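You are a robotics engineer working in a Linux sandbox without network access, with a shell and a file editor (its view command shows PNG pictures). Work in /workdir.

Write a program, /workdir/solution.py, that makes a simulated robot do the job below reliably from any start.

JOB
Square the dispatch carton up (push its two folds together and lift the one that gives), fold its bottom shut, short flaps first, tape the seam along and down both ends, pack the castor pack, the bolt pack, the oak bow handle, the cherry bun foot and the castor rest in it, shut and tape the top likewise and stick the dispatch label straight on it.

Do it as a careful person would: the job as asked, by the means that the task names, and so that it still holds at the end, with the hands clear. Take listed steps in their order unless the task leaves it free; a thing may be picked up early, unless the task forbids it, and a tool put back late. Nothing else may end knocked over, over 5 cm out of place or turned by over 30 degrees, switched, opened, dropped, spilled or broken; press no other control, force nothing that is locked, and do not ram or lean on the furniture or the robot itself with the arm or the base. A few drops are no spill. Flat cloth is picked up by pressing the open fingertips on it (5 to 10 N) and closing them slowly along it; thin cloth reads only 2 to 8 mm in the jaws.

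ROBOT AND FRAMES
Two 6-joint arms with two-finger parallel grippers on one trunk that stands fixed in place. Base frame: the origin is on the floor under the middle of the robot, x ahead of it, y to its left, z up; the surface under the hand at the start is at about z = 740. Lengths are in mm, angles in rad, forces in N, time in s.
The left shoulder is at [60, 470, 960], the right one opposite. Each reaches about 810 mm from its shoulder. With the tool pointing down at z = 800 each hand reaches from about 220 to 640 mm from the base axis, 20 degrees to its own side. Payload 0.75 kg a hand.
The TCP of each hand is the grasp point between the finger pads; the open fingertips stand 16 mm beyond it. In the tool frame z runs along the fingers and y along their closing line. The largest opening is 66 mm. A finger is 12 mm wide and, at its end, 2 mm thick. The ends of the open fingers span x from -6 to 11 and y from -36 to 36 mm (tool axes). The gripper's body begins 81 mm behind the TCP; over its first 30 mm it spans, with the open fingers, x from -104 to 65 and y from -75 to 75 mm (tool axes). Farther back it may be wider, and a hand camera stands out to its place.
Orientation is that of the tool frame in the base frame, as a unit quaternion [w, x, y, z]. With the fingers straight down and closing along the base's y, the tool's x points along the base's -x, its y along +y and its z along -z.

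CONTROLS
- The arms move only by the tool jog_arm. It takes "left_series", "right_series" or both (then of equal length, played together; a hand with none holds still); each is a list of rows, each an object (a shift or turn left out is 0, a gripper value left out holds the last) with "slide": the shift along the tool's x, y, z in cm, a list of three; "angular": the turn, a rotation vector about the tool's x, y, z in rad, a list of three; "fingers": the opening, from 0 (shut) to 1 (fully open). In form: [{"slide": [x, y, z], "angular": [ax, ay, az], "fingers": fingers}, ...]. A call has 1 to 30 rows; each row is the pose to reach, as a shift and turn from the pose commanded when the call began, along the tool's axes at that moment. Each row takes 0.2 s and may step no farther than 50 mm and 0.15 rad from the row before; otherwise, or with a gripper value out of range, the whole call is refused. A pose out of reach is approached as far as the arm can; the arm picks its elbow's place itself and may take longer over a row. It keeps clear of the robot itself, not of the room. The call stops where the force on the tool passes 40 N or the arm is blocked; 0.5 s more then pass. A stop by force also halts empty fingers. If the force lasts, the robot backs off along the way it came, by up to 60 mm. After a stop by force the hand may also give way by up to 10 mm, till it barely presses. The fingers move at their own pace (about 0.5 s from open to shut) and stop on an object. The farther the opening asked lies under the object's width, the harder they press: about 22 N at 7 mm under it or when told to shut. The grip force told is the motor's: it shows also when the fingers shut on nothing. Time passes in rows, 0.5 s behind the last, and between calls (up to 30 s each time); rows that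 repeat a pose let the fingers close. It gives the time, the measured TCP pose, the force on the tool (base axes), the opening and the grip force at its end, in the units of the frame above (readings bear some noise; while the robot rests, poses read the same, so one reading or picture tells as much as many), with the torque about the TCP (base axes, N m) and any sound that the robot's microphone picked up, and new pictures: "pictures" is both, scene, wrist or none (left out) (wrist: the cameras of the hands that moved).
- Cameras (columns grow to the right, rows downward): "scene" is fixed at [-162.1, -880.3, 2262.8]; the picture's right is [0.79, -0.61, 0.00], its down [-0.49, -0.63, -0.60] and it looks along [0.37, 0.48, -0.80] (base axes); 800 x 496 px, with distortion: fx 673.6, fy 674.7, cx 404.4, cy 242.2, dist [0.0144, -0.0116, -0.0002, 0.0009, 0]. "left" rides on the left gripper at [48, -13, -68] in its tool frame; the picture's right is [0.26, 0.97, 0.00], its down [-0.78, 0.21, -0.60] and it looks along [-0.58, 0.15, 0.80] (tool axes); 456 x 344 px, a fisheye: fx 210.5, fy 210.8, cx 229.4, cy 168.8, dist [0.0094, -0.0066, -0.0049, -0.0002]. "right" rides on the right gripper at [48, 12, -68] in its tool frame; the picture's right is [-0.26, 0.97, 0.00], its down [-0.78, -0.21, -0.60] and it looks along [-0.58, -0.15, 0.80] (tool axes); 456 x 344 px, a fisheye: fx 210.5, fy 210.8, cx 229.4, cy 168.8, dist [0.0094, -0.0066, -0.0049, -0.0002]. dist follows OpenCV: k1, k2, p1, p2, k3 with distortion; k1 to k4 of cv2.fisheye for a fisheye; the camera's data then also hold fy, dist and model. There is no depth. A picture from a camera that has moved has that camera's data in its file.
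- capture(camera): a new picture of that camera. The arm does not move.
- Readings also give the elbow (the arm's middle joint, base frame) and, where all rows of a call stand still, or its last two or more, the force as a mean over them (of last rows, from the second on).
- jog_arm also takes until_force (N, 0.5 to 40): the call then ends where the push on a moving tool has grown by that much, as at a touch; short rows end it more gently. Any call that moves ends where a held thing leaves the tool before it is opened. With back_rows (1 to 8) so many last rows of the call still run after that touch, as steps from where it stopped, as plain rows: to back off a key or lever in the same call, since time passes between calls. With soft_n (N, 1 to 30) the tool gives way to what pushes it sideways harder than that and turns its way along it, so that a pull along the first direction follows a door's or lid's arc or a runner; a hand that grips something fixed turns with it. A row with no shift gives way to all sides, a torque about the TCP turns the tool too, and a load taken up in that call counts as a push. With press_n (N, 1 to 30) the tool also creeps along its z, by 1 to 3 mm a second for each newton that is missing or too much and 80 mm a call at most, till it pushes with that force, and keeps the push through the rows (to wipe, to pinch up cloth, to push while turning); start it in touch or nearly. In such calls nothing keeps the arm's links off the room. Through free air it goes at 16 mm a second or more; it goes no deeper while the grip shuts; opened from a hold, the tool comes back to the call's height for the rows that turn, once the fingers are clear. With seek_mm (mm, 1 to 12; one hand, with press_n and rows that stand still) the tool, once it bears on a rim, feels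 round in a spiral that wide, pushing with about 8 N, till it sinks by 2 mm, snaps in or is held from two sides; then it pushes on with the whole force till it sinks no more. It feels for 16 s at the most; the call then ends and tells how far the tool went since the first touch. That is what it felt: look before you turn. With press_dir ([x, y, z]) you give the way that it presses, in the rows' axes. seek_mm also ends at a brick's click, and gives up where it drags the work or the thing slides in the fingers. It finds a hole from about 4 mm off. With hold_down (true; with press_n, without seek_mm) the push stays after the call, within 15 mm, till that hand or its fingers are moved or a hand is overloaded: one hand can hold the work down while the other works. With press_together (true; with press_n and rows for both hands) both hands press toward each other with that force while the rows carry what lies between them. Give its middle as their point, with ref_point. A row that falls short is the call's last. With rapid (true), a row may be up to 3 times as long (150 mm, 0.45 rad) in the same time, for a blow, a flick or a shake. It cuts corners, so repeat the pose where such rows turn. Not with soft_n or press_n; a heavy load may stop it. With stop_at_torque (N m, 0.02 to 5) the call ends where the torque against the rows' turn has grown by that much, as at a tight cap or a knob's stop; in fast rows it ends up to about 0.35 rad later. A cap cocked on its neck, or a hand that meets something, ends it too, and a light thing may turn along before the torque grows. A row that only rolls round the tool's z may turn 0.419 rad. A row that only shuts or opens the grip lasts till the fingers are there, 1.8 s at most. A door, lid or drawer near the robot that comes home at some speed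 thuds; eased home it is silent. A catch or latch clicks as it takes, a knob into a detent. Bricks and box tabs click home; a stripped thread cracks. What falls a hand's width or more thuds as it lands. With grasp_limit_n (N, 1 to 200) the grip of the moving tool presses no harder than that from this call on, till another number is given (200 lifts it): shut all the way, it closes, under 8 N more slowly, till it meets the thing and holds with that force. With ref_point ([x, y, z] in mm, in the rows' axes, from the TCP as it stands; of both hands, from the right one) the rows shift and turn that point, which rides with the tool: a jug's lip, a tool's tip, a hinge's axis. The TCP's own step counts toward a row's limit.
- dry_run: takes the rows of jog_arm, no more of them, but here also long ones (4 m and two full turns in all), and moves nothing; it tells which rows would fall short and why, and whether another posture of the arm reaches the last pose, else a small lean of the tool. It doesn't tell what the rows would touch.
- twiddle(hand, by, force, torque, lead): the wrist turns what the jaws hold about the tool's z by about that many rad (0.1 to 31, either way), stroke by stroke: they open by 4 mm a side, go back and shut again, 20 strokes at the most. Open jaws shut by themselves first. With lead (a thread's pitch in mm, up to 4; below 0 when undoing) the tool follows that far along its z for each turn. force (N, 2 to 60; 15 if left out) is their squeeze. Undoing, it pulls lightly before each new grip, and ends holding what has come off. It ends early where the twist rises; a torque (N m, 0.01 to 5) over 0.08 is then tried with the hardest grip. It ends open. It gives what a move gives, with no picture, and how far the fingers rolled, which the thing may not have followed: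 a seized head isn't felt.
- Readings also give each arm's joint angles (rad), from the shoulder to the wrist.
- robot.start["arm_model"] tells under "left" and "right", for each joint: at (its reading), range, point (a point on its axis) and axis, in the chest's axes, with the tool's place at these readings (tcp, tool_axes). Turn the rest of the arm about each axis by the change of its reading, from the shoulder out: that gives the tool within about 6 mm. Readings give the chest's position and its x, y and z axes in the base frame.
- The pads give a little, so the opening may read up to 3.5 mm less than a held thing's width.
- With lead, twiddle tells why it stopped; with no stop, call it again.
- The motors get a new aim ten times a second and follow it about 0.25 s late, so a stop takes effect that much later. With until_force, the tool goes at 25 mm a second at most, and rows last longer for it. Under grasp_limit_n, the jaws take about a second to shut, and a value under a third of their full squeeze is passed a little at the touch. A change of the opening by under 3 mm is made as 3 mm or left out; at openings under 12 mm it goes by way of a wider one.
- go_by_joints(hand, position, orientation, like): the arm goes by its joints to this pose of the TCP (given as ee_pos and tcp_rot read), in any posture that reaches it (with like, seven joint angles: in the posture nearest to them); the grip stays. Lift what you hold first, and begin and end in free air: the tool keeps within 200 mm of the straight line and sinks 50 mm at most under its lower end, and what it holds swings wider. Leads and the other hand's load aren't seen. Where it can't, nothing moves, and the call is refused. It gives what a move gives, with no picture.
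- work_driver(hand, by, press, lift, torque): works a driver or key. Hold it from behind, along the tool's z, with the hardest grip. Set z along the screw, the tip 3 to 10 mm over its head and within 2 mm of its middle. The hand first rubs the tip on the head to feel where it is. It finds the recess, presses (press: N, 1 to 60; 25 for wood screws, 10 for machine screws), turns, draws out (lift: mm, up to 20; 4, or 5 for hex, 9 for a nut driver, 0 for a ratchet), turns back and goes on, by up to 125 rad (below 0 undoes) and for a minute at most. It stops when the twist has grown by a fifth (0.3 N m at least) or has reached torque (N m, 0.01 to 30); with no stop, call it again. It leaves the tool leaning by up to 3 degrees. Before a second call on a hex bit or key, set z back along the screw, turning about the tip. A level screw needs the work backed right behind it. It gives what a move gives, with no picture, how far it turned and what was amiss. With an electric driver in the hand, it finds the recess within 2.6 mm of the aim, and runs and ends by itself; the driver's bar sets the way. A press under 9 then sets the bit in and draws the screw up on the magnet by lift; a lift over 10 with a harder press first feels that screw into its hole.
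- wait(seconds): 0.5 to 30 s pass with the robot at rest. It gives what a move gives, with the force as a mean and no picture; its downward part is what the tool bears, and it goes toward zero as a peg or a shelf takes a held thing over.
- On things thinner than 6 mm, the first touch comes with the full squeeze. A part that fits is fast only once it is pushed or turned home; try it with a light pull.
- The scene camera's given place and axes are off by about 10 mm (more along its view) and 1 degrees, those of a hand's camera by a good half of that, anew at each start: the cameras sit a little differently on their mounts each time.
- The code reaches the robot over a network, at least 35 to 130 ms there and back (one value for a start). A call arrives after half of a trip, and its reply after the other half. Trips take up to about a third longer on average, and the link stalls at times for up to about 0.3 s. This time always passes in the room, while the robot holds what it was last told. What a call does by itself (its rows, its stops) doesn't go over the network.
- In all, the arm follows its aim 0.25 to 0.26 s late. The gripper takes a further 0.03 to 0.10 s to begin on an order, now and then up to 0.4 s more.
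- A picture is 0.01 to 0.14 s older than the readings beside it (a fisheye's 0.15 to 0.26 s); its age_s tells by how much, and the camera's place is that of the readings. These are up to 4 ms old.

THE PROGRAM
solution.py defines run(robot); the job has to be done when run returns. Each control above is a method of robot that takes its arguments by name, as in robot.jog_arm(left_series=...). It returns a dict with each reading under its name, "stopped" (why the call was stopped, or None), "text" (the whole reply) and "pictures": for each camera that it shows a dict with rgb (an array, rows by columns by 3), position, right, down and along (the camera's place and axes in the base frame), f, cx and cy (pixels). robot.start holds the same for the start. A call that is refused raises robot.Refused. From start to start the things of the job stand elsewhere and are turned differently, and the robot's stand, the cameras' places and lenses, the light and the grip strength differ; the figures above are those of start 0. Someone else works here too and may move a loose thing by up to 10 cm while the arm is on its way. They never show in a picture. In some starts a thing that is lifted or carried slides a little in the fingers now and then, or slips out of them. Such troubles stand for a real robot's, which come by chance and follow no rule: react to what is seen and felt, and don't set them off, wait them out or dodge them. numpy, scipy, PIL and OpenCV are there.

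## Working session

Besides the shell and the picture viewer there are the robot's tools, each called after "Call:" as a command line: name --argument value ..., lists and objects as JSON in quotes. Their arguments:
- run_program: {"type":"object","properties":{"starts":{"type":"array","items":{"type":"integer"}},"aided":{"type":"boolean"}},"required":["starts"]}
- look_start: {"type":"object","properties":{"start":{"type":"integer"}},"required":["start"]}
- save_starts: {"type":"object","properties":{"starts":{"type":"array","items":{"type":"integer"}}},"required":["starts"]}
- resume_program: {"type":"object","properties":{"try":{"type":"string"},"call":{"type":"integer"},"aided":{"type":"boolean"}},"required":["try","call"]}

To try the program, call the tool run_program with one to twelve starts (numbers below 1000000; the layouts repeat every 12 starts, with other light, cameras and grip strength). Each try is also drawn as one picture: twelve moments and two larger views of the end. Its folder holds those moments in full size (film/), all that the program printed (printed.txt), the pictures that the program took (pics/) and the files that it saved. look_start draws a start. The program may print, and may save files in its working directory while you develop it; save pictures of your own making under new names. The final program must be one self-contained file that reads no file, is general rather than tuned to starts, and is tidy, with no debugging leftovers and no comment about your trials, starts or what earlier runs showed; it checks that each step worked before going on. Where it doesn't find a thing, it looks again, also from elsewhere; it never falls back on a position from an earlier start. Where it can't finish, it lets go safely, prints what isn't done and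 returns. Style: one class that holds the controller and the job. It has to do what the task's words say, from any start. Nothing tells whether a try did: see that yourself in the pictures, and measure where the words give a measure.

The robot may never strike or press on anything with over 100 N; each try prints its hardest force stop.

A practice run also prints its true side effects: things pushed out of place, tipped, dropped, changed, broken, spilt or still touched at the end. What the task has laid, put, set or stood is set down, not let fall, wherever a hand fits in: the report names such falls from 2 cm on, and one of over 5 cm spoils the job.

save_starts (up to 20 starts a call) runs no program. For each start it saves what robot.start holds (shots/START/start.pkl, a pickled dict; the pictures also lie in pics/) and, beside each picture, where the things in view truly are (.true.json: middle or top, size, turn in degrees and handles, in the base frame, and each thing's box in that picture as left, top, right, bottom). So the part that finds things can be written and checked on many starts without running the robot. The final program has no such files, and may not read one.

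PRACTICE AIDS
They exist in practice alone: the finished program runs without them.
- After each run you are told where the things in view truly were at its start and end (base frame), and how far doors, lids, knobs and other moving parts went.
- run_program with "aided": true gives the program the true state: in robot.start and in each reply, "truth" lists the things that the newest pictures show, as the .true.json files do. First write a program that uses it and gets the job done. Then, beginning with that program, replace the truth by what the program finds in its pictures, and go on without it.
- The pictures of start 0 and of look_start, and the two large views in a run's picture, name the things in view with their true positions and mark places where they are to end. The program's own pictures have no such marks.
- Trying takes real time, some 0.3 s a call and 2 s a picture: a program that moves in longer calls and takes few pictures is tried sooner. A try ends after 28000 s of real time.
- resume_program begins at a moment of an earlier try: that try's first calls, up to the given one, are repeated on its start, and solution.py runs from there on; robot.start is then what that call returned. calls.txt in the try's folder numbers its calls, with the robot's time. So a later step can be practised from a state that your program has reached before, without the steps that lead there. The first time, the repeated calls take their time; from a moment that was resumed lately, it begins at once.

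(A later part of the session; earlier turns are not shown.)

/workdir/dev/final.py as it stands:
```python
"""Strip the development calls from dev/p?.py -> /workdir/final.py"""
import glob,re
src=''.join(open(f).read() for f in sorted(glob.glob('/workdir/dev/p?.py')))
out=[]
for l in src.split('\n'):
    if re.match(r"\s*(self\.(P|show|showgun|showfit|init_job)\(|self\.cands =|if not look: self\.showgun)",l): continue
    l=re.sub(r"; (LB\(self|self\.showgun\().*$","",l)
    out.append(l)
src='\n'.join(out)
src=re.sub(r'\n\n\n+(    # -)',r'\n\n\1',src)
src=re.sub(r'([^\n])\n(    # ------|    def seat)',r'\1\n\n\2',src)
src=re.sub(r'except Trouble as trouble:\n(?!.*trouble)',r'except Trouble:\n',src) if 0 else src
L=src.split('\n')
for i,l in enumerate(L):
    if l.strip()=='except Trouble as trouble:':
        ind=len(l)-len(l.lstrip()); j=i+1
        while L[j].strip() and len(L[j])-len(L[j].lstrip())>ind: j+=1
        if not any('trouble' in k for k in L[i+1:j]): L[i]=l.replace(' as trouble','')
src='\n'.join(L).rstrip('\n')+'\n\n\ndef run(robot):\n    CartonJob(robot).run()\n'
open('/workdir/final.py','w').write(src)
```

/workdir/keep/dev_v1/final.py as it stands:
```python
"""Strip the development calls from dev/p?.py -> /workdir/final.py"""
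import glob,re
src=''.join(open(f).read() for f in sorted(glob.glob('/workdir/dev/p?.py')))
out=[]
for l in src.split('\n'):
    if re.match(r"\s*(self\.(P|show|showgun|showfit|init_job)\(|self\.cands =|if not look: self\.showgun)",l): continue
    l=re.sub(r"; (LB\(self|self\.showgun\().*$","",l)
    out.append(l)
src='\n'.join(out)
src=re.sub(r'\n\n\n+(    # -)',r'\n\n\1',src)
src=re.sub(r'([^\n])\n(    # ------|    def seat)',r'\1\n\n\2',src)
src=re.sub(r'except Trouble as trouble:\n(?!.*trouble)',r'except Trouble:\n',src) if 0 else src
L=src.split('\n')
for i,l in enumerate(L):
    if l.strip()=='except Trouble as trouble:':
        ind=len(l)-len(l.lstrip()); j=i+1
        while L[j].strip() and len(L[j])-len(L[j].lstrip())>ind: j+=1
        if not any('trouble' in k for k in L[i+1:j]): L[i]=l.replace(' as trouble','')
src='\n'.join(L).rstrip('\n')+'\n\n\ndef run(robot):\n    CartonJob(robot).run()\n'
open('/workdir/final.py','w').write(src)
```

View /tmp/s.png

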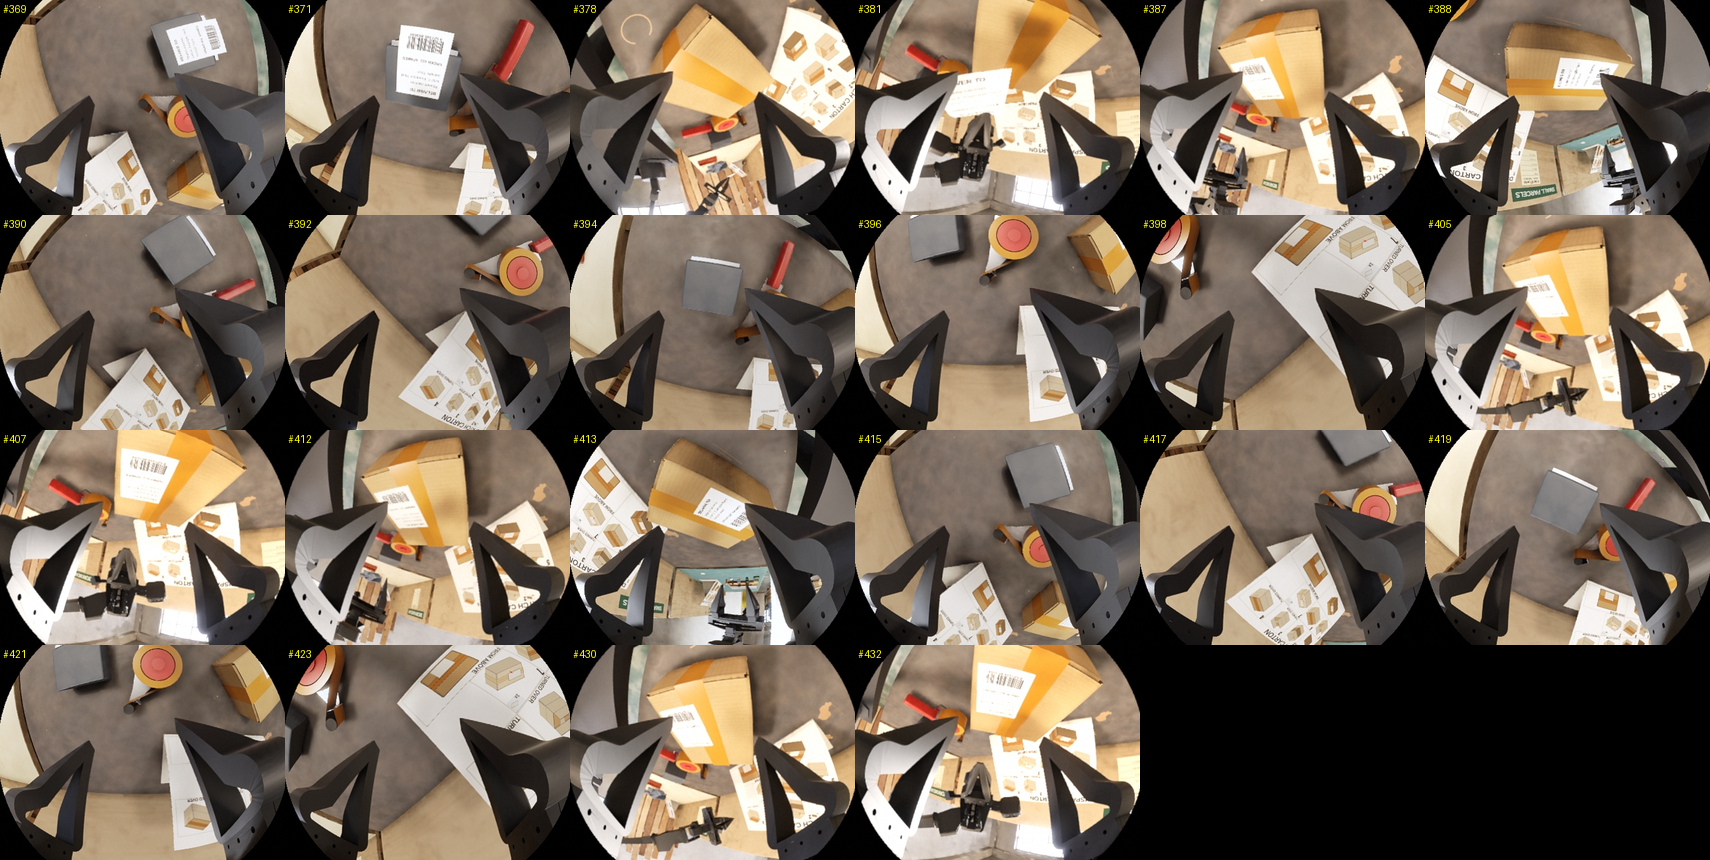

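```bash
cd /workdir && wc -l final.py dev/p?.py && cat dev/p7.py
```

```text
  1894 final.py
   459 dev/p0.py
   349 dev/p1.py
   187 dev/p2.py
   145 dev/p3.py
   156 dev/p4.py
   229 dev/p5.py
   210 dev/p6.py
    99 dev/p7.py
    86 dev/p8.py
  3814 total

    # ------------------------------------------------------------ the label

    def find_label(self):
        spot = self.find_thing("label", label_solids, WHITE, ((540, -500), (660, -460), (420, -530), (560, -390)))
        eye = vec(min(spot[0] - 70, 620), spot[1], 1010)
        cams = self.peek(vec(*spot[:2], LABEL_HEIGHT), {"right": eye}, 18)
        closer, share = self.locate(cams, label_solids, spot, WHITE, 30, 0)
        self.P('   near', closer, share)
        return closer if share > 0.65 else spot

    @staticmethod
    def peeling(spot, roll):
        """The way to pinch the end of the label that sticks out of its feeder, and to peel it off."""
        ahead, R = Rz(spot[2]) @ X, leaning(spot[2], np.interp(spot[0], (430, 450), (51, 62)), roll)
        tip = vec(*spot[:2], LABEL_HEIGHT) - (LABEL[0] / 2 - PINCH) * ahead
        return [at_tip(tip + along * ahead + up * Z, R, opening) for along, up, opening in (
            (-32, 70, 36), (-25, 7, 36), (0, 4, 36), (4, 16, 0), (50, 85, 0), (50, 150, 0))]

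    def laying(self, roll, aside=0, skew=0):
        """The way to lay the label down from its free end on, and to draw the fingers off it."""
        R = Ry(32) @ Rz(-skew) @ Ry(-32) @ leaning(0, 58, roll)
        return [self.finger((along, LABEL_ACROSS - aside, self.rim + up), R, opening)
                for along, up, opening in ((-12, 100, 0), (-12, 68, 0), (-25, 51, 0), (-35, 32, 0),
                                           (-41, 11, 0), (-43, 11, 9), (-85, 16, 9), (-100, 70, 9))]

    def measure_label(self):
        """By how far the label over the carton hangs aside and askew in the right hand's fingers."""
        def model(x):
            return [block(*LABEL, 0.5) @ (S @ Ry(43) @ Rz(x[2])).T + vec(*x[:2], middle[2])]

        S, cams = Rz(self.box[2]), [self.sight("left")]
        middle = self.tip("right") + S @ vec(30, 0, -27)
        x = search(cams, model, np.r_[middle[:2], 0], WHITE, 24, range(-24, 25, 4))
        x, share = fit(cams, model, x, WHITE, vec(10, 10, 10), (12, 6, 3), 4)
        self.P('   hangs', S[:2, :2].T @ (x[:2] - middle[:2]), '%.1f q%.2f' % (x[2], share))
        if share < 0.3:
            self.forget_load("right")
            raise Trouble("the label is not in the fingers")
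        return (x[:2] - middle[:2]) @ S[:2, 1] - (LABEL[0] / 2 - PINCH) * sind(x[2]), x[2]

    def take_label(self):
        h, spot = "right", self.find_label()
        roll = max((90, -90), key=lambda roll: min(
            self.posture(h, way)[0] for way in (self.peeling(spot, roll), self.laying(roll))))
        ways = self.peeling(spot, roll)
        self.swing({h: ways})
        self.move({h: ways[1:2]}, step=20)
        self.make_up(h, (1, 1, 1))
        self.move({h: ways[2:3]}, step=10)
        self.grip({h: 0}, 4); LB(self, 'shut')
        self.move({h: ways[3:]}, step=10)
        self.trim[h] = np.zeros(6)
        self.carried[h], self.label_roll = grid([-38, 38], [-30, 30], [TIP + 80]), roll

    def dab(self, along, up=0, push=0, opening=0):
        return self.finger((along, LABEL_ACROSS, self.rim + 5 + up), leaning(180, 36), opening, (0, 0, -push))

    def dabs(self, spots, opening):
        return [self.dab(along, *way, opening) for along in spots for way in ((12, 0), (0, 0), (0, 8), (0, 0), (12, 0))]

    def lay_label(self):
        """The left hand presses the free end down and holds it while the right one lets go."""
        dab = self.dab
        self.swing({"right": self.laying(self.label_roll), "left": [dab(100, 105, 0, FULL_OPEN), dab(30), dab(-45)]},
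                   hold=1)
        self.make_up("right", (1, 1, 1)); LB(self, 'over')
        ways = self.laying(self.label_roll, *self.measure_label())
        self.move({"right": ways[1:5]}, step=10); LB(self, 'lay')
        self.move({"left": [dab(40, 25)]}, step=20)
        self.make_up("left")
        self.move({"left": self.dabs((45, 25), 0) + [dab(5, 15), dab(5), dab(5, 0, 8)]}, step=12); LB(self, 'pressed')
        self.label_laid = True
        self.forget_load("right")
        self.grip({"right": 9})
        self.move({"right": ways[5:]}, step=10); LB(self, 'off')
        self.move({"left": [dab(5), dab(5, 30)]}, step=12)

    def rub_label(self):
        ways = self.dabs((-15, -32, -48), 0) + self.dabs((-48, -24, 0, 24, 48), 54) + [self.dab(60, 90, 0, 54)]
        self.swing({"left": [self.dab(5, 30), self.dab(-48), self.dab(48)]})
        self.move({"left": ways}, step=12); LB(self, 'wiped')
        self.trim = {h: np.zeros(6) for h in HANDS}

    def label_skew(self):
        """By how many degrees the label on the carton lies askew."""
        def model(x):
            return lying([block(*LABEL, 0.5)], x, TABLE + self.rim + BOARD)

        self.find_box()
        place = self.finger((0, LABEL_ACROSS, self.rim), DOWN)[0] - TIP * Z
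        cams = self.peek(place, {"left": place + vec(-20, 60, 210)})
        x = search(cams, model, np.r_[place[:2], self.box[2]], WHITE, 60, range(-40, 41, 8))
        x, share = fit(cams, model, x, WHITE, vec(20, 20, 10), (8, 4, 3), 5)
        self.P('   label', self.on_box(np.r_[x[:2], 0]), x[2] - self.box[2], share)
        if share < 0.5:
            self.label_laid = False
            raise Trouble("the label is not on the carton")
        return abs(x[2] - self.box[2])
```

```bash
cd /workdir && cat dev/p6.py
```

```text
    # ------------------------------------------------------------ packing

    def fit_item(self, cams, item, x, span):
        def model(x):
            return lying(item.shape, x)

        middle = vec(*x[:2], TABLE + item.size[2] / 2)
        cams = [cam for cam in cams if sample(cam["mask"], project(cam, middle[None]))[0] > 0.5] or cams
        x = search(cams, model, x, item.tint, span, [0] if item.round else range(0, 180, 12))
        scale = min(cam["f"] / norm(cam["p"] - middle) for cam in cams)
        reaches = np.unique(np.maximum(scale * vec(0, 3.5, 7, 14), 3).round())[::-1]
        x, share = fit(cams, model, x, item.tint, vec(20, 20, 0.1 if item.round else 20), reaches, 4)
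        return x, share - 0.1 / len(cams) ** 2

    def spot_item(self, cams, item):
        """The place on the table that looks most like an item, and how well it fits."""
        spots = grid(np.arange(200, 800, 8), np.arange(-150, 620, 8), [TABLE + 25])
        spots = spots[[gap(spot[None], self.box, self.bulk) > 15 and norm(spot - shoulder("left")) < 840
                       for spot in spots]]
        ring, score = lathe((item.size[0] / 2 + 14, 0))[::2], 0
        for cam in cams:
            image = tinted(cam["rgb"], item.tint, 2)
            around = np.percentile(sample(image, project(cam, spots[:, None] + ring)), 65, axis=1)
            score = np.maximum(score, sample(image * cam["mask"], project(cam, spots)) - np.maximum(around, 0))
        found = [(None, 0)]
        while len(found) < 9 and score.max() > 22:
            peak = spots[score.argmax()]
            score[np.linalg.norm(spots - peak, axis=1) < 45] = 0
            found.append(self.fit_item(cams, item, np.r_[peak[:2], 0], item.size[0] / 2))
        self.cands = sorted(found, key=lambda f: -f[1])[:3]
        return max(found, key=lambda f: f[1])

    def survey(self, items):
        """Look over the table's left part till the first of these items is found."""
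        cams = []
        for target, eye in (((430, 330), (390, 330, 1100)), ((600, 260), (500, 260, 1080)),
                            ((350, 250), (330, 300, 1060)), ((480, 450), (420, 430, 1080)),
                            ((620, 80), (500, 180, 1100)), ((250, 120), (280, 220, 1080))):
            cam, = self.peek(vec(*target, TABLE), {"left": vec(*eye)}, 18)
            cams.append(dict(cam, mask=cam["mask"] * ~fill(cam, self.solids, 5)))
            if len(cams) < 2:
                continue
            for item in items:
                spot, share = self.spot_item(cams, item)
                self.spots[item.name] = spot if share > 0.62 - 0.03 * len(cams) else None
            if self.spots[items[0].name] is not None:
                return

    def best_grasp(self, item, spot):
        """How good the best grasp of an item is, its two poses above and round the item, and where
        the middle of the item's underside then lies in the tool."""
        high = 10 + min(12, item.size[2] / 3)
        others = [(self.spots[other.name], other.size * (0.5, 0.5, 1)) for other in ITEMS
                  if other.name != item.name and self.spots.get(other.name) is not None]
        options = []
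        for head in spot[2] + np.arange(0, 360, 20 if item.round else 180):
            for side in (0,) if item.round else (0, -12, 12):
                R = Rz(head) @ Rx(side) @ leaning(0, item.lean)
                p = vec(*spot[:2], TABLE + high) - 6 * R[:, 2]
                ways, hand = [(p - 75 * R[:, 2], R), (p, R)], p + HAND_OUTLINE @ R.T
                room = min([20, gap(hand, self.box, self.bulk), *(gap(hand, *other) for other in others)])
                merit = self.posture("left", ways)[0]
                options.append((merit - abs(side) / 200 + (room - 20) / 100, merit > 0.03, ways))
        _, possible, ways = max(options, key=lambda option: option[0] + option[1])
        return possible, ways, 6 * Z - high * leaning(0, item.lean)[2]

    def pull_closer(self, item, spot, far):
        """Bring an item from the edge of the reach to where the hand can take it from above: a pack
        that lies crosswise is raked by its far edge, anything else is gripped."""
        h, out = "left", heading(spot[:2] - shoulder("left")[:2])
        askew = 0 if item.round else wrap(spot[2] - out, 180)
        rake = item.size[1] > 30 and abs(askew) > 50
        turn = wrap(askew + 90, 180) if rake else askew - np.clip(askew, -30, 30) * (item.size[1] < 30)
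        ahead, back = Rz(out + turn) @ X, -far * Rz(out) @ X
        tip = vec(*spot[:2], TABLE + 12) + rake * (ahead * (item.size[1] / 2 + 4) + (item.size[2] - 12) * Z)
        for lean in range(12, 41, 2):
            R = Rz(out + turn) @ Rx(-min(10, lean - 12) * sind(turn)) @ leaning(0, lean)
            if self.posture(h, [at_tip(tip + 45 * Z, R), at_tip(tip, R)])[0] > 0.05:
                break
        self.P('pull', item.name, rake, lean, turn, far)
        opening, push = (36, -4 * Z) if rake else (FULL_OPEN, None)
        self.swing({h: [at_tip(tip + 90 * Z - 25 * ahead, R, opening), at_tip(tip, R), at_tip(tip + back, R)]})
        self.move({h: [at_tip(tip + 45 * Z, R)]}, step=20)
        self.move({h: [at_tip(tip, R, opening, push)]}, step=12)
        if not rake:
            self.grip({h: 0}, 6, grasp_limit_n=GENTLE)
        self.move({h: [at_tip(tip + back, R, None, push)]}, step=12)
        self.grip({h: opening})
        self.move({h: [at_tip(tip + back + 90 * Z, R)]}, step=20)
        return spot + back

    def close_in(self, item):
        """Bring the hand over an item, where a close look confirms it; returns the item as it lies."""
        h, spot = "left", self.spots[item.name]
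        for _ in range(5):
            possible, ways, _ = self.best_grasp(item, spot)
            if not possible:
                home = unit(shoulder(h) * (1, 1, 0) - spot * (1, 1, 0))
                far = next((far for far in range(10, 200, 10) if self.best_grasp(item, spot + far * home)[0]), 150)
                spot = self.pull_closer(item, spot, far + 15)
                continue
            self.swing({h: [(*ways[0], FULL_OPEN), ways[1]]}, hold=1)
            before, cams = spot, [self.sight(h)]
            spot, share = self.fit_item(cams, item, before, 36)
            if item.boxy and share < 0.65:
                other, rival = self.fit_item(cams, item.tipped, before, 36)
                if rival > max(0.6, share + 0.1):
                    item, spot, share = item.tipped, other, rival
            if share < 0.45:
                raise Trouble(f"the {item.name} is not where it was")
            possible, (_, (_, R)), _ = self.best_grasp(item, spot)
            if possible and norm(spot[:2] - before[:2]) < 15 and norm(rotvec(R @ self.goal[h][1].T)) < 1:
                self.spots[item.name] = spot
                return item
        raise Trouble(f"the {item.name} is out of reach")

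    def pick(self, item):
        h, (_, (above, (p, R)), sole) = "left", self.best_grasp(item, self.spots[item.name])
        self.move({h: [above, (p, R)]}, step=15)
        if self.pose(h)[0][2] > p[2] + 8:
            raise Trouble(f"a finger came down on the {item.name}")
        self.grip({h: 0}, 6, grasp_limit_n=GENTLE)
        self.P('   grip %.1f' % self.width(h), self.now['left_finger_force'], self.pose(h)[0] - p)
        if abs(self.width(h) - item.grip) > 7:
            self.grip({h: FULL_OPEN})
            raise Trouble(f"the {item.name} was not gripped properly")
        self.carried[h] = sole + grid([-55, 55], [-25, 25], [0])
        self.move({h: [(p + 60 * Z, R)]}, step=15)

    def stow(self, item):
        """Set the held item down in the carton. The gripper's rail has to stay in the middle of the
        opening, so the hand tilts to reach the sides."""
        h, (along, across), base, half = "left", item.place, self.packed.get(item.on, 0), item.size[1] / 2
        sole = self.carried[h].mean(0)
        rail = vec(0, 0, -96) - sole
        tilt = min(range(36), key=lambda t: abs(norm(rail) * sind(t) + half * (1 - cosd(t)) - abs(across)))

        def way(k, up):
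            R = Rx(k * tilt * np.sign(across)) @ leaning(180, 24 + k * (lean - 24))
            bottom = vec(k * along, -(R @ rail)[1], FLOOR + base + half * sind(tilt) + up)
            return self.finger(bottom + R @ (TIP * Z - sole), R, None)

        def shove(across, up):
            return self.finger((along, across, FLOOR + up), Rx(across / 2.1) @ leaning(180, 20))

        over, lean = self.rim + FLAP + 55 - base, item.lean
        p, R = self.goal[h][:2]
        home = shoulder(h)[:2] - p[:2]
        self.move({h: [(vec(*(p[:2] + unit(home) * max(0, norm(home) - 480)), way(0, over)[0][2]), R)]}, step=25)
        if not self.fit_box([self.sight("right")]):
            self.find_box()
        while lean < item.lean + 10 and self.posture(h, [way(1, 95 - base), way(1, -3)])[2] < 0.04:
            lean += 2
        self.swing({h: [way(0, over)[:2], way(1, 0)]})
        self.move({h: [way(1, 95 - base)]}, step=15)
        self.make_up(h)
        self.move({h: [way(1, 15)]}, step=10)
        width = self.width(h)
        if width < item.grip - 8:
            raise Trouble(f"the {item.name} has slipped out")
        with suppress(Trouble):         # touching down can shift the item in the fingers, which ends the move
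            self.move({h: [way(1, -3)]}, step=10)
        self.P('   down', self.pose(h)[0] - way(1, -3)[0])
        self.grip({h: min(FULL_OPEN, width + 12)})
        self.forget_load(h)
        self.packed[item.name] = item.size[2]
        p, R = self.goal[h][:2]
        self.move({h: [(p - 32 * R[:, 2], R), way(1, 50)]}, step=15)
        if item.shoved_to:
            edge = item.shoved_to + half + 6
            self.move({h: [shove(*at) for at in ((20, 60), (60, 50), (60, 16), (edge, 16), (edge + 12, 50))]}, step=12)
        self.move({h: [way(1, 95 - base), way(0, over)]}, step=15)
        self.trim[h] = np.zeros(6)
        self.P(self.n, item.name, IT(self))

    def pack_item(self, item):
        """Where an item has slipped out over the carton and is nowhere on the table, packing goes on."""
        h, over = "left", False
        for attempt in range(6):
            try:
                if not self.holds(h):
                    if attempt or self.spots.get(item.name) is None:
                        self.survey(ITEMS[len(self.packed):])
                    if self.spots[item.name] is None:
                        if over:
                            self.packed[item.name] = item.size[2]
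                            self.flaws.append(f"the {item.name} was not set down; it fell out over the carton")
                        break
                    item = self.close_in(item)
                    self.pick(item)
                self.stow(item)
            except Trouble as trouble:
                over = gap(self.tip(h)[None], self.box, self.bulk + 100 * Z) < 0
                self.break_off(trouble)
                if self.width(h) < item.grip - 8:
                    self.forget_load(h)
                self.find_box()
            if item.name in self.packed:
                break
        if item.name not in self.packed:
            raise Trouble(f"the {item.name} could not be packed")
        self.spots[item.name] = None

    def pack(self):
        self.bring_to(MIDDLE)
        for item in ITEMS:
            self.pack_item(item)
        self.grip({"left": FULL_OPEN}, 1, grasp_limit_n=200)
        self.find_box()
```

```bash
cd /workdir && cat dev/p8.py
```

```text
    # ------------------------------------------------------------ the job

    def shut(self):
        """Fold the upper end of the standing carton shut, short flaps first."""
        self.insist(self.fold_short_flaps)
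        self.insist(self.fold_long_flaps)

    def lay_tape(self):
        self.return_gun()
        self.bring_to(BENCH)
        self.take_gun()
        self.find_box()
        if not self.is_at(BENCH, 40):
            raise Trouble("the carton has moved")
        self.tape()

    def return_gun(self):
        if not self.gun_rest:
            return
        if self.width("right") < HANDLE / 2 or not self.holds("right"):
            self.forget_load("right")
            self.take_gun()
        self.put_gun_back()

    def seal(self):
        """Tape the upper end, and go over it again where that has left gaps."""
        for _ in range(3):
            self.insist(self.lay_tape, tries=4)
            self.insist(self.return_gun)
            if not self.insist(self.bare_spots):
                return
            self.P('  !! bare')
        self.flaws.append(f"the tape on the {('bottom', 'top')[self.upper]} has gaps")

    def close_bottom(self):
        self.turn_to(180)
        self.shut()

    def turn_over(self):
        self.bring_to(MIDDLE)
        self.turn_to(0)

    def put_label_on(self):
        if not self.holds("right"):
            self.bring_to(DESK)
        if not self.label_laid:
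            if not self.holds("right"):
                self.take_label()
            self.find_box()
            self.lay_label()
        self.rub_label()
        return self.label_skew()

    def label(self):
        if self.insist(self.put_label_on) > 8:
            self.flaws.append("the label lies askew")

    def let_go(self):
        """Put down what the hands hold, as well as can be, and take them clear."""
        self.draw_back()
        try:
            if self.gun_rest and self.width("right") > HANDLE / 2:
                self.put_gun_back()
            if self.holds("left"):
                sole, R = self.carried["left"].mean(0), leaning(0, 12)
                ways = [(vec(400, 330, TABLE + up) - R @ sole, R) for up in (150, 0)]
                self.swing({"left": ways})
                self.move({"left": ways[1:]}, step=10)
            self.grip({h: FULL_OPEN for h in HANDS})
        except Trouble:
            pass
        self.draw_back()

    def run(self):
        steps = (("square the carton up", self.square_up), ("fold its bottom shut", self.close_bottom),
                 ("tape the bottom", self.seal), ("stand it upright", self.turn_over), ("pack it", self.pack),
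                 ("fold its top shut", self.shut), ("tape the top", self.seal), ("label it", self.label))
        for k, (_, step) in enumerate(steps):
            try:
                step()
            except Trouble as trouble:
                self.let_go()
                self.flaws.append(f"stopped because {trouble}; still to do: {', '.join(s for s, _ in steps[k:])}")
                break
        print(f"Not done: {'; '.join(self.flaws)}." if self.flaws else "The carton is packed, taped and labelled.")
```

```bash
cd /workdir && cat dev/p0.py
```

```text
"""Square up, tape, pack, close and label a dispatch carton with two soft arms."""
from contextlib import suppress
from typing import NamedTuple

import cv2
import numpy as np
from scipy.ndimage import gaussian_filter, map_coordinates
from scipy.optimize import least_squares
from scipy.spatial.transform import Rotation


# ---------------------------------------------------------------- geometry (mm, degrees)

def vec(*a):
    return np.array(a, float)


def norm(v):
    return float(np.linalg.norm(v))


def unit(v):
    return np.asarray(v, float) / norm(v)


def sind(d):
    return np.sin(np.radians(d))


def cosd(d):
    return np.cos(np.radians(d))


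def wrap(a, period=360.0):
    return (a + period / 2) % period - period / 2


def heading(v):
    return float(np.degrees(np.arctan2(v[1], v[0])))


def rot(v):
    """Rotation matrix of a rotation vector in radians."""
    return cv2.Rodrigues(np.asarray(v, float))[0]


def rotvec(R):
    return Rotation.from_matrix(R).as_rotvec()


def Rx(d):
    return rot([np.radians(d), 0, 0])


def Ry(d):
    return rot([0, np.radians(d), 0])


def Rz(d):
    return rot([0, 0, np.radians(d)])


def axes(z, y):
    """Orientation with this z axis and its y axis as near to y as can be."""
    z = unit(z)
    y = unit(y - z * np.dot(y, z))
    return np.column_stack([np.cross(y, z), y, z])


X, Y, Z = np.eye(3)
DOWN = axes(-Z, Y)
TABLE = 740.0


def leaning(head, lean, roll=0):
    """Tool tipped from straight down toward a heading; at roll 0 its camera is underneath."""
    return Rz(head) @ Ry(-lean) @ DOWN @ Rz(roll)


# ---------------------------------------------------------------- the arms

HANDS = ("left", "right")
SIDE = {"left": 1, "right": -1}
UPPER_ARM, FOREARM, HAND, ELBOW_BEND, TIP = 305.9, 300.0, 200.0, 0.1965, 16.0
FULL_OPEN = 66.0
JOINT_LOW = vec(-3.054, -1.815, 0.3, -3.054, -1.833, -3.054)
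JOINT_HIGH = vec(3.054, 1.222, 3.107, 3.054, 2.199, 3.054)
STIFFNESS = vec(72, 250, 227, 70, 160, 22)                  # N m / rad
FRICTION = np.radians([0.25, 0.6, 0.58, 0.25, 0.18, 0.4])   # lag behind the command
SAG = np.radians([0, 0.13, 0.15, 0.85, 0.5, 0])             # per N m of own weight
FLEX = np.radians([0, 0, 0, 1.1, 0.5, 0])                   # per N m, unseen by the motors
HAND_OUTLINE = np.array([(x, y * s, z) for s in (-1, 1) for x, y, z in (
    (0, 36, 16), (0, 45, -35), (0, 75, -81), (0, 75, -115), (-104, 25, -81), (-104, 25, -125),
    (65, 25, -65), (65, 25, -110), (0, 35, -200))], float)


def shoulder(hand):
    return vec(60, 470 * SIDE[hand], 960)


def forward(hand, q):
    """TCP, tool axes, Jacobian (m, rad) and the joint torques of the arm's own weight."""
    s, base = -SIDE[hand], shoulder(hand)
    waist = rot([0, 0, s * q[0]])
    elbow = base + waist @ rot([0, q[1] + ELBOW_BEND, 0])[:, 2] * UPPER_ARM
    fore = waist @ rot([0, q[1] + q[2], 0])
    wrist = elbow + fore[:, 2] * FOREARM
    rolled = fore @ rot([0, 0, s * q[3]])
    bent = rolled @ rot([0, q[4], 0])
    R = bent @ rot([0, 0, s * q[5]])
    p = wrist + HAND * R[:, 2]
    axis = np.array([s * Z, waist[:, 1], waist[:, 1], s * fore[:, 2], rolled[:, 1], s * R[:, 2]])
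    pivot = np.array([base, base, elbow, wrist, wrist, wrist])
    lever = np.cross(axis, p - pivot) / 1000
    weight = np.zeros(6)
    for newton, place, n in ((8, (base + elbow) / 2, 2), (9, (elbow + wrist) / 2, 3),
                             (9, wrist + 70 * R[:, 2], 6)):
        arm = (place - pivot[:n]) / 1000
        weight[:n] -= newton * (axis[:n, 0] * arm[:, 1] - axis[:n, 1] * arm[:, 0])
    return p, R, np.hstack([lever, axis]).T, weight


def inverse(hand, p, R):
    """Joint angles of both wrist postures; none when the pose is out of reach."""
    s = -SIDE[hand]
    w = p - HAND * R[:, 2] - shoulder(hand)
    d = norm(w)
    if not 60 < d < UPPER_ARM + FOREARM - 0.5:
        return []
    yaw, pitch = np.arctan2(w[1], w[0]), np.arctan2(np.hypot(w[0], w[1]), w[2])
    a = pitch - np.arccos((UPPER_ARM ** 2 + d * d - FOREARM ** 2) / (2 * UPPER_ARM * d))
    b = pitch + np.arccos((FOREARM ** 2 + d * d - UPPER_ARM ** 2) / (2 * FOREARM * d))
    M = (rot([0, 0, yaw]) @ rot([0, b, 0])).T @ R
    bend = np.arccos(np.clip(M[2, 2], -1, 1))
    roll, spin = np.arctan2(M[1, 2], M[0, 2]), np.arctan2(M[2, 1], -M[2, 0])
    return [vec(s * yaw, a - ELBOW_BEND, b - a + ELBOW_BEND, s * wrap(roll + k, 2 * np.pi),
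                sign * bend, s * wrap(spin + k, 2 * np.pi)) for sign, k in ((1, 0), (-1, np.pi))]


def joint_margin(q):
    return float(np.min(np.minimum(q - JOINT_LOW, JOINT_HIGH - q)))


def gap(points, place, bulk):
    """How far points stay from a block on the table: half length, half width and height."""
    return np.max(np.abs((points - vec(*place[:2], TABLE)) @ Rz(place[2])) - bulk, 1).min()


def at_tip(p, R, *rest):
    """Waypoint that puts the fingertips, not the TCP, at p."""
    return (p - TIP * R[:, 2], R, *rest)


# ---------------------------------------------------------------- pictures

def project(cam, points):
    """Pixels of points in a fisheye picture; cam holds the lens, the place p and the axes R."""
    c = (np.asarray(points, float) - cam["p"]) @ cam["R"]
    r = np.hypot(c[..., 0], c[..., 1]) + 1e-9
    t = np.minimum(np.arctan2(r, c[..., 2]), 1.5)
    k, t2 = cam["dist"], t * t
    s = np.where(t < 1.3, t * (1 + t2 * (k[0] + t2 * (k[1] + t2 * (k[2] + t2 * k[3])))), 2 * t) / r
    return np.stack([cam["f"] * s * c[..., 0] + cam["cx"], cam["fy"] * s * c[..., 1] + cam["cy"]], -1)


def sample(image, uv, order=1):
    return map_coordinates(image, [uv[..., 1], uv[..., 0]], order=order, cval=0)


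def edge_points(edges, spacing):
    """Points, directions and outward normals along edges (from, to, outward)."""
    rows = []
    for a, b, out in edges:
        n = max(2, round(norm(b - a) / spacing))
        rows += [(a + (b - a) * (k + 0.5) / n, unit(b - a), out) for k in range(n)]
    return tuple(np.array(rows).transpose(1, 0, 2))


def edge_normals(cam, P, T, N):
    u = project(cam, P)
    t = project(cam, P + T) - u
    n = np.stack([-t[..., 1], t[..., 0]], -1) / (np.linalg.norm(t, axis=-1, keepdims=True) + 1e-9)
    return u, n * np.sign(((project(cam, P + N) - u) * n).sum(-1, keepdims=True))


def find_edges(cam, image, mask, P, T, N, reach, least=12):
    """Where the image falls off most steeply, within reach pixels across each edge point."""
    u, n = edge_normals(cam, P, T, N)
    s = np.arange(-reach - 1.5, reach + 1.6, 0.5)
    uv = u[:, None] + s[None, :, None] * n[:, None]
    v, m = sample(image, uv), sample(mask, uv, 0) > 0
    fall = (v[:, :-4] - v[:, 4:]) * (m[:, :-4] & m[:, 4:])
    s = s[2:-2]
    k = np.clip((fall * (1 - 0.3 * (s / reach) ** 2)).argmax(1), 1, len(s) - 2)
    a, b, c = (fall[np.arange(len(k)), k + d] for d in (-1, 0, 1))
    shift = s[k] + np.clip(0.25 * (a - c) / np.minimum(a - 2 * b + c, -1e-6), -0.5, 0.5)
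    seen = m[:, m.shape[1] // 2]
    return u + shift[:, None] * n, n, seen & (b > least) & (a > 0) & (c > 0), seen


def fill(cam, solids, grow=0):
    """Mask of convex solids, each given by its corners."""
    mask = np.zeros(cam["rgb"].shape[:2], np.uint8)
    k = np.linspace(0, 1, 5)[:, None, None, None]
    for corners in solids:
        corners = np.asarray(corners, float)
        uv = project(cam, corners[None, None] * k + corners[None, :, None] * (1 - k)).reshape(-1, 2)
        cv2.fillConvexPoly(mask, cv2.convexHull(np.round(uv * 8).astype(np.int32)), 1, shift=3)
    return cv2.dilate(mask, np.ones((2 * grow + 1,) * 2, np.uint8)) > 0


def lens_circle(cam):
    v, u = np.indices(cam["rgb"].shape[:2])
    return (np.hypot(u - cam["cx"], v - cam["cy"]) < 1.04 * cam["f"]).astype(float)


def nudged(cam, x):
    """The camera shifted by x[:3] mm and turned by x[3:] mrad."""
    return dict(cam, p=cam["p"] + x[:3], R=rot(x[3:] / 1000) @ cam["R"])


def grid(*ranges):
    return np.stack(np.meshgrid(*ranges, indexing="ij"), -1).reshape(-1, len(ranges))


def contrast(cam, image, mask, P, T, N, step):
    """Mean fall of the image across edge points; P may hold many guesses at once."""
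    u, n = edge_normals(cam, P, T, N)
    a, b = u - step * n, u + step * n
    return ((sample(image, a) - sample(image, b)) * sample(mask, a, 0) * sample(mask, b, 0)).mean(-1)


def resect(cam, image, mask, model, reaches, spread):
    """Camera pose that lays a model's edges on the picture, its information matrix, and the
    share of the edge points in view that agree."""
    P, T, N = model
    x = np.zeros(6)
    for reach in reaches:
        U, n, ok, seen = find_edges(nudged(cam, x), image, mask, P, T, N, reach)
        fit = least_squares(
            lambda x: np.r_[((project(nudged(cam, x), P[ok]) - U[ok]) * n[ok]).sum(1), x / spread * reach / 6],
            x, loss="cauchy", f_scale=reach / 5, max_nfev=15)
        x = fit.x
    J = fit.jac[:-6]
    return nudged(cam, x), J.T @ J, np.sum(np.abs(fit.fun[:-6]) < 1) / max(seen.sum(), 40)


def tinted(rgb, tint, blur=0.6):
    """A picture's channels mixed so that one colour stands out."""
    return gaussian_filter(rgb @ vec(*tint), blur)


def outline(cam, solids, spacing):
    """Points on the silhouette of convex solids: the weights that mix the solids' corners into
    them, their directions and their outward normals."""
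    def seen(points):
        local = (points - cam["p"]) @ facing
        return local[:, :2] / np.maximum(local[:, 2:], 1)

    corners, first, hulls, rows = np.vstack(solids), 0, [], []
    facing = axes(corners.mean(0) - cam["p"], cam["R"][:, 1])
    for solid in solids:
        hull = first + cv2.convexHull(seen(solid).astype(np.float32), returnPoints=False)[:, 0]
        first += len(solid)
        ring = seen(corners[hull])
        out = (np.roll(ring, -1, 0) - ring) @ [[0, -1], [1, 0]]
        out /= np.linalg.norm(out, axis=1, keepdims=True) + 1e-9
        hulls.append((out, (out * ring).sum(1)))
        ahead = spacing / 2
        for a, b, normal in zip(hull, np.roll(hull, -1), out):
            length = norm(corners[b] - corners[a])
            marks = np.arange(ahead, length, spacing)
            rows += [(a, b, mark / length, *normal) for mark in marks]
            ahead += len(marks) * spacing - length
    rows = np.array(rows)
    A, B = np.eye(first)[rows[:, :2].astype(int).T]
    W, N = A + rows[:, 2:3] * (B - A), rows[:, 3:] @ facing[:, :2].T
    free = np.all([(seen(W @ corners + N * step) @ out.T > limit).any(1)
                   for out, limit in hulls for step in (0.2, 5)], 0)
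    T = (B - A) @ corners
    return W[free], (T / np.linalg.norm(T, axis=1, keepdims=True))[free], N[free]


def search(cams, model, x, tint, span, turns):
    """Shift and turn a model (x begins with x, y and turn) till its silhouette roughly fits."""
    shifts = grid(*[np.linspace(-span, span, 13)] * 2, [0])
    images = [tinted(cam["rgb"], tint, 1 + span / 40) for cam in cams]
    best = []
    for turn in turns:
        solids, score = model(x + turn * np.eye(len(x))[2]), 0
        for cam, image in zip(cams, images):
            W, T, N = outline(cam, solids, 6 + span / 5)
            score += contrast(cam, np.minimum(image, 110), cam["mask"], W @ np.vstack(solids) + shifts[:, None],
                              T, N, 2 + span / 15)
        best.append((score.max(), *shifts[score.argmax(), :2], turn))
    return x + np.r_[max(best)[1:], np.zeros(len(x) - 3)]


def fit(cams, model, x, tint, spread, reaches=(8, 4, 3), spacing=7):
    """Parameters that lay a model's silhouette on the pictures, and the share that agrees."""
    images, start = [tinted(cam["rgb"], tint) for cam in cams], x
    for reach in reaches:
        solids, found, count = model(x), [], 0
        for cam, image in zip(cams, images):
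            W, T, N = outline(cam, solids, spacing)
            U, n, ok, seen = find_edges(cam, image, cam["mask"], W @ np.vstack(solids), T, N, reach)
            found.append((cam, W[ok], U[ok], n[ok]))
            count += max(seen.sum(), len(W) / 3)

        def misses(x, found=found):
            corners = np.vstack(model(x))
            return np.concatenate([((project(cam, W @ corners) - U) * n).sum(1) for cam, W, U, n in found])

        x = least_squares(lambda x: np.r_[misses(x), (x - start) / spread], x, loss="cauchy",
                          f_scale=reach / 3, max_nfev=10).x
    slack = [1.2 + 1.5 * cam["f"] / np.linalg.norm(W @ np.vstack(solids) - cam["p"], axis=1) for cam, W, _, _ in found]
    return x, np.sum(np.abs(misses(x)) < np.concatenate(slack)) / count


# ---------------------------------------------------------------- the things

LENGTH, WIDTH, HEIGHT, FLAP, BOARD = 240.0, 170.0, 101.0, 85.0, 3.5
REACH = 136.0                       # from the walls' middle to the edge of a straight flap
CENTRE_HEIGHT = {0: 53.0, 90: 88.5, 180: REACH, 270: 88.5}      # by the roll about the seam
TAN, RED = (1, 0, -1), (1, -1.5, 0)
VIEWS = ((320, 170, 1130, 0), (300, 170, 1010, -70), (340, 120, 1030, -50), (470, 260, 1020, 5),
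         (430, 290, 960, 10), (460, 280, 1000, 85), (290, 240, 1150, 105))     # eye and heading
MIDDLE = vec(390, -10, 90)          # x, y and heading of the seam where the carton is turned over
BENCH = vec(420, -80, 136)          # where it is taped
DESK = vec(405, -50, 134)           # and where it is labelled


def block(a, b, c):
    return grid([-a / 2, a / 2], [-b / 2, b / 2], [0, c])


def lathe(*rings):
    return np.array([(r * cosd(a), r * sind(a), z) for r, z in rings for a in range(0, 360, 15)])


def lying(shape, x, height=TABLE):
    return [solid @ Rz(x[2]).T + vec(x[0], x[1], height) for solid in shape]


class Item(NamedTuple):
    """A thing to pack: its solids, its colour, its width in the fingers, its place in the carton
    (along, across), the hand's lean that keeps it between the short flaps, how far across it is
    then shoved to make room, and the item that it stands on."""
    name: str
    shape: list
    tint: tuple
    grip: float
    place: tuple
    lean: float = 12
    shoved_to: float = 0
    on: str = ""

    @property
    def size(self):
        return np.ptp(np.vstack(self.shape), axis=0)

    @property
    def round(self):
        return self.size[0] < 1.2 * self.size[1]

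    @property
    def boxy(self):
        return len(self.shape) == 1 and not self.round

    @property
    def tipped(self):
        """A pack as it is on its other side, where a fall can leave it."""
        length, width, height = self.size
        return self._replace(shape=[block(length, height, width)], grip=height - 1)


# Tall things stay in the middle, since the short flaps dip into both ends when they are creased.
ITEMS = (Item("castor pack", [block(85, 45, 34)], (-0.7, 1.4, -0.7), 44, (-2, -60)),
         Item("bolt pack", [block(75, 48, 30)], (-1, 0, 1), 47, (-4, 7), 12, -16),
         Item("oak bow handle", [block(110, 14, 12) + 18 * Z, *(block(16, 16, 18) + s * X for s in (-40, 40))],
              TAN, 14, (-2, 62), 18),
         Item("cherry bun foot", [lathe((20, 0), (27, 10), (27, 20), (22, 38))], (1.3, -2, 0.7), 53, (-1, -12),
              on="bolt pack"),
         Item("castor rest", [lathe((25, 0), (24, 19))], (0.25, 0.25, 0), 48, (68, 0), -15))
FLOOR, GENTLE = 7.5, 8              # the carton's inner floor, and a grip that lets nothing shoot out

# The tape gun about the place where it is gripped: ahead, toward the roll's side, and across.
GUN = [lathe((53.8, -22), (53.8, 28.5)) + vec(75, 26, 0), block(127, 19, 34) + vec(-49.5, 0, -17)]
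HUB, ROLLER, HANDLE = lathe((38, 20), (38, 21)) + vec(78, 28, 0), vec(180, -33, 0), 22.0
STOCK = np.vstack([grid([-60, 15 - a], [b - 10, 10 - b], [c - 17, 17 - c]) for a, b, c in 5 - 5 * np.eye(3)])
GUN_GRIP = vec(0, 6, 56, 0, 0)      # as gun_in_tool takes it
GUN_OUTLINE = np.array([(u, v, w) for u, v in ((191, -44), (75, 79), (130, 27), (20, 27), (-115, 0))
                        for w in (-29, 29)], float)
LABEL, LABEL_HEIGHT, WHITE = vec(114, 76), 815.0, (0, 0, 0.5)
PINCH, LABEL_ACROSS = 14.0, 43.0    # how far the fingers reach onto it, and its place beside the seam


def gun_solids(x):
    return lying(GUN, x, TABLE + 29)


def label_solids(x):
    return lying([block(*LABEL, 0.5)], x, LABEL_HEIGHT)


def finger_edges():
    edges = []
    for s in (-1, 1):
        edges += [(vec(-1, 33 * s, 16), vec(7, 33 * s, 16), Z)] * 4
        edges += [(vec(-3, 33 * s, 16), vec(-12, 33 * s, -34), -X),
                  (vec(8, 35 * s, 16), vec(20, 46 * s, -34), vec(1, s, 0))]
    return edge_points(edges, 2.6)


def finger_solids(opening):
    rings = [(17, -4, 9, 3), (-40, -14, 24, 17), (-52, -16, 28, 40), (-85, -20, 28, 40)]
    return [[(x, s * (opening / 2 + y), z) for z, x0, x1, thick in pair for x in (x0, x1) for y in (0, thick)]
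            for s in (-1, 1) for pair in zip(rings, rings[1:])]


def flat_edges():
    """Outline of the flat carton about the middle of the wall that it lies on."""
    edges = [(vec(-45, 120, 3.5), vec(45, 120, 3.5), Y), (vec(-45, -290, 12), vec(45, -290, 12), -Y)]
    for s in (-1, 1):
        edges += [(vec(136 * s, -285, 13.5), vec(136 * s, -55, 13.5), s * X),
                  (vec(136 * s, -42, 3.5), vec(136 * s, 115, 3.5), s * X),
                  (vec(55 * s, 118, 3.5), vec(131 * s, 118, 3.5), Y),
                  (vec(55 * s, -288, 13.5), vec(131 * s, -288, 13.5), -Y)]
    return edge_points(edges, 7)


def flat_solids(x):
    """The carton on its front wall: x, y, turn and the angle to which its end walls have risen."""
    rise = vec(-WIDTH * cosd(x[3]), WIDTH * sind(x[3]))
    section = ((119, 0), (119, 7), (-119, 0), rise + (-119, 0), rise + (-119, 7), rise + (119, 7))
    return lying([np.array([(a, *point) for a in (-REACH, REACH) for point in section])], x)


def carton(x, roll, bends):
    """Solids of the opened carton. x holds x, y, the seam's heading and the angle by which it is
    racked; bends holds the angles of the short and long flaps, of the bottom and of the top."""
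    solids = [block(LENGTH + 2 * BOARD, WIDTH + 2 * BOARD, HEIGHT) - HEIGHT / 2 * Z]
    for end, (short, long) in zip((-1, 1), bends):
        flaps = (block(BOARD, WIDTH - 4, FLAP) @ Ry(short) + vec((LENGTH + BOARD) / 2, 0, 47),
                 block(LENGTH - 4, BOARD, FLAP) @ Rx(-long) + vec(0, (WIDTH + BOARD) / 2, 51))
        solids += [flap * (side, side, end) for flap in flaps for side in (-1, 1)]
    shape = Rz(x[2]) @ Rx(roll) @ (np.eye(3) + sind(x[3]) * np.outer(X, Y))
    return [solid @ shape.T + vec(x[0], x[1], TABLE + CENTRE_HEIGHT[roll]) for solid in solids]


def placed(model, p, R):
    P, T, N = model
    return P @ R.T + p, T @ R.T, N @ R.T


class Trouble(Exception):
    """A step could not be done."""
```

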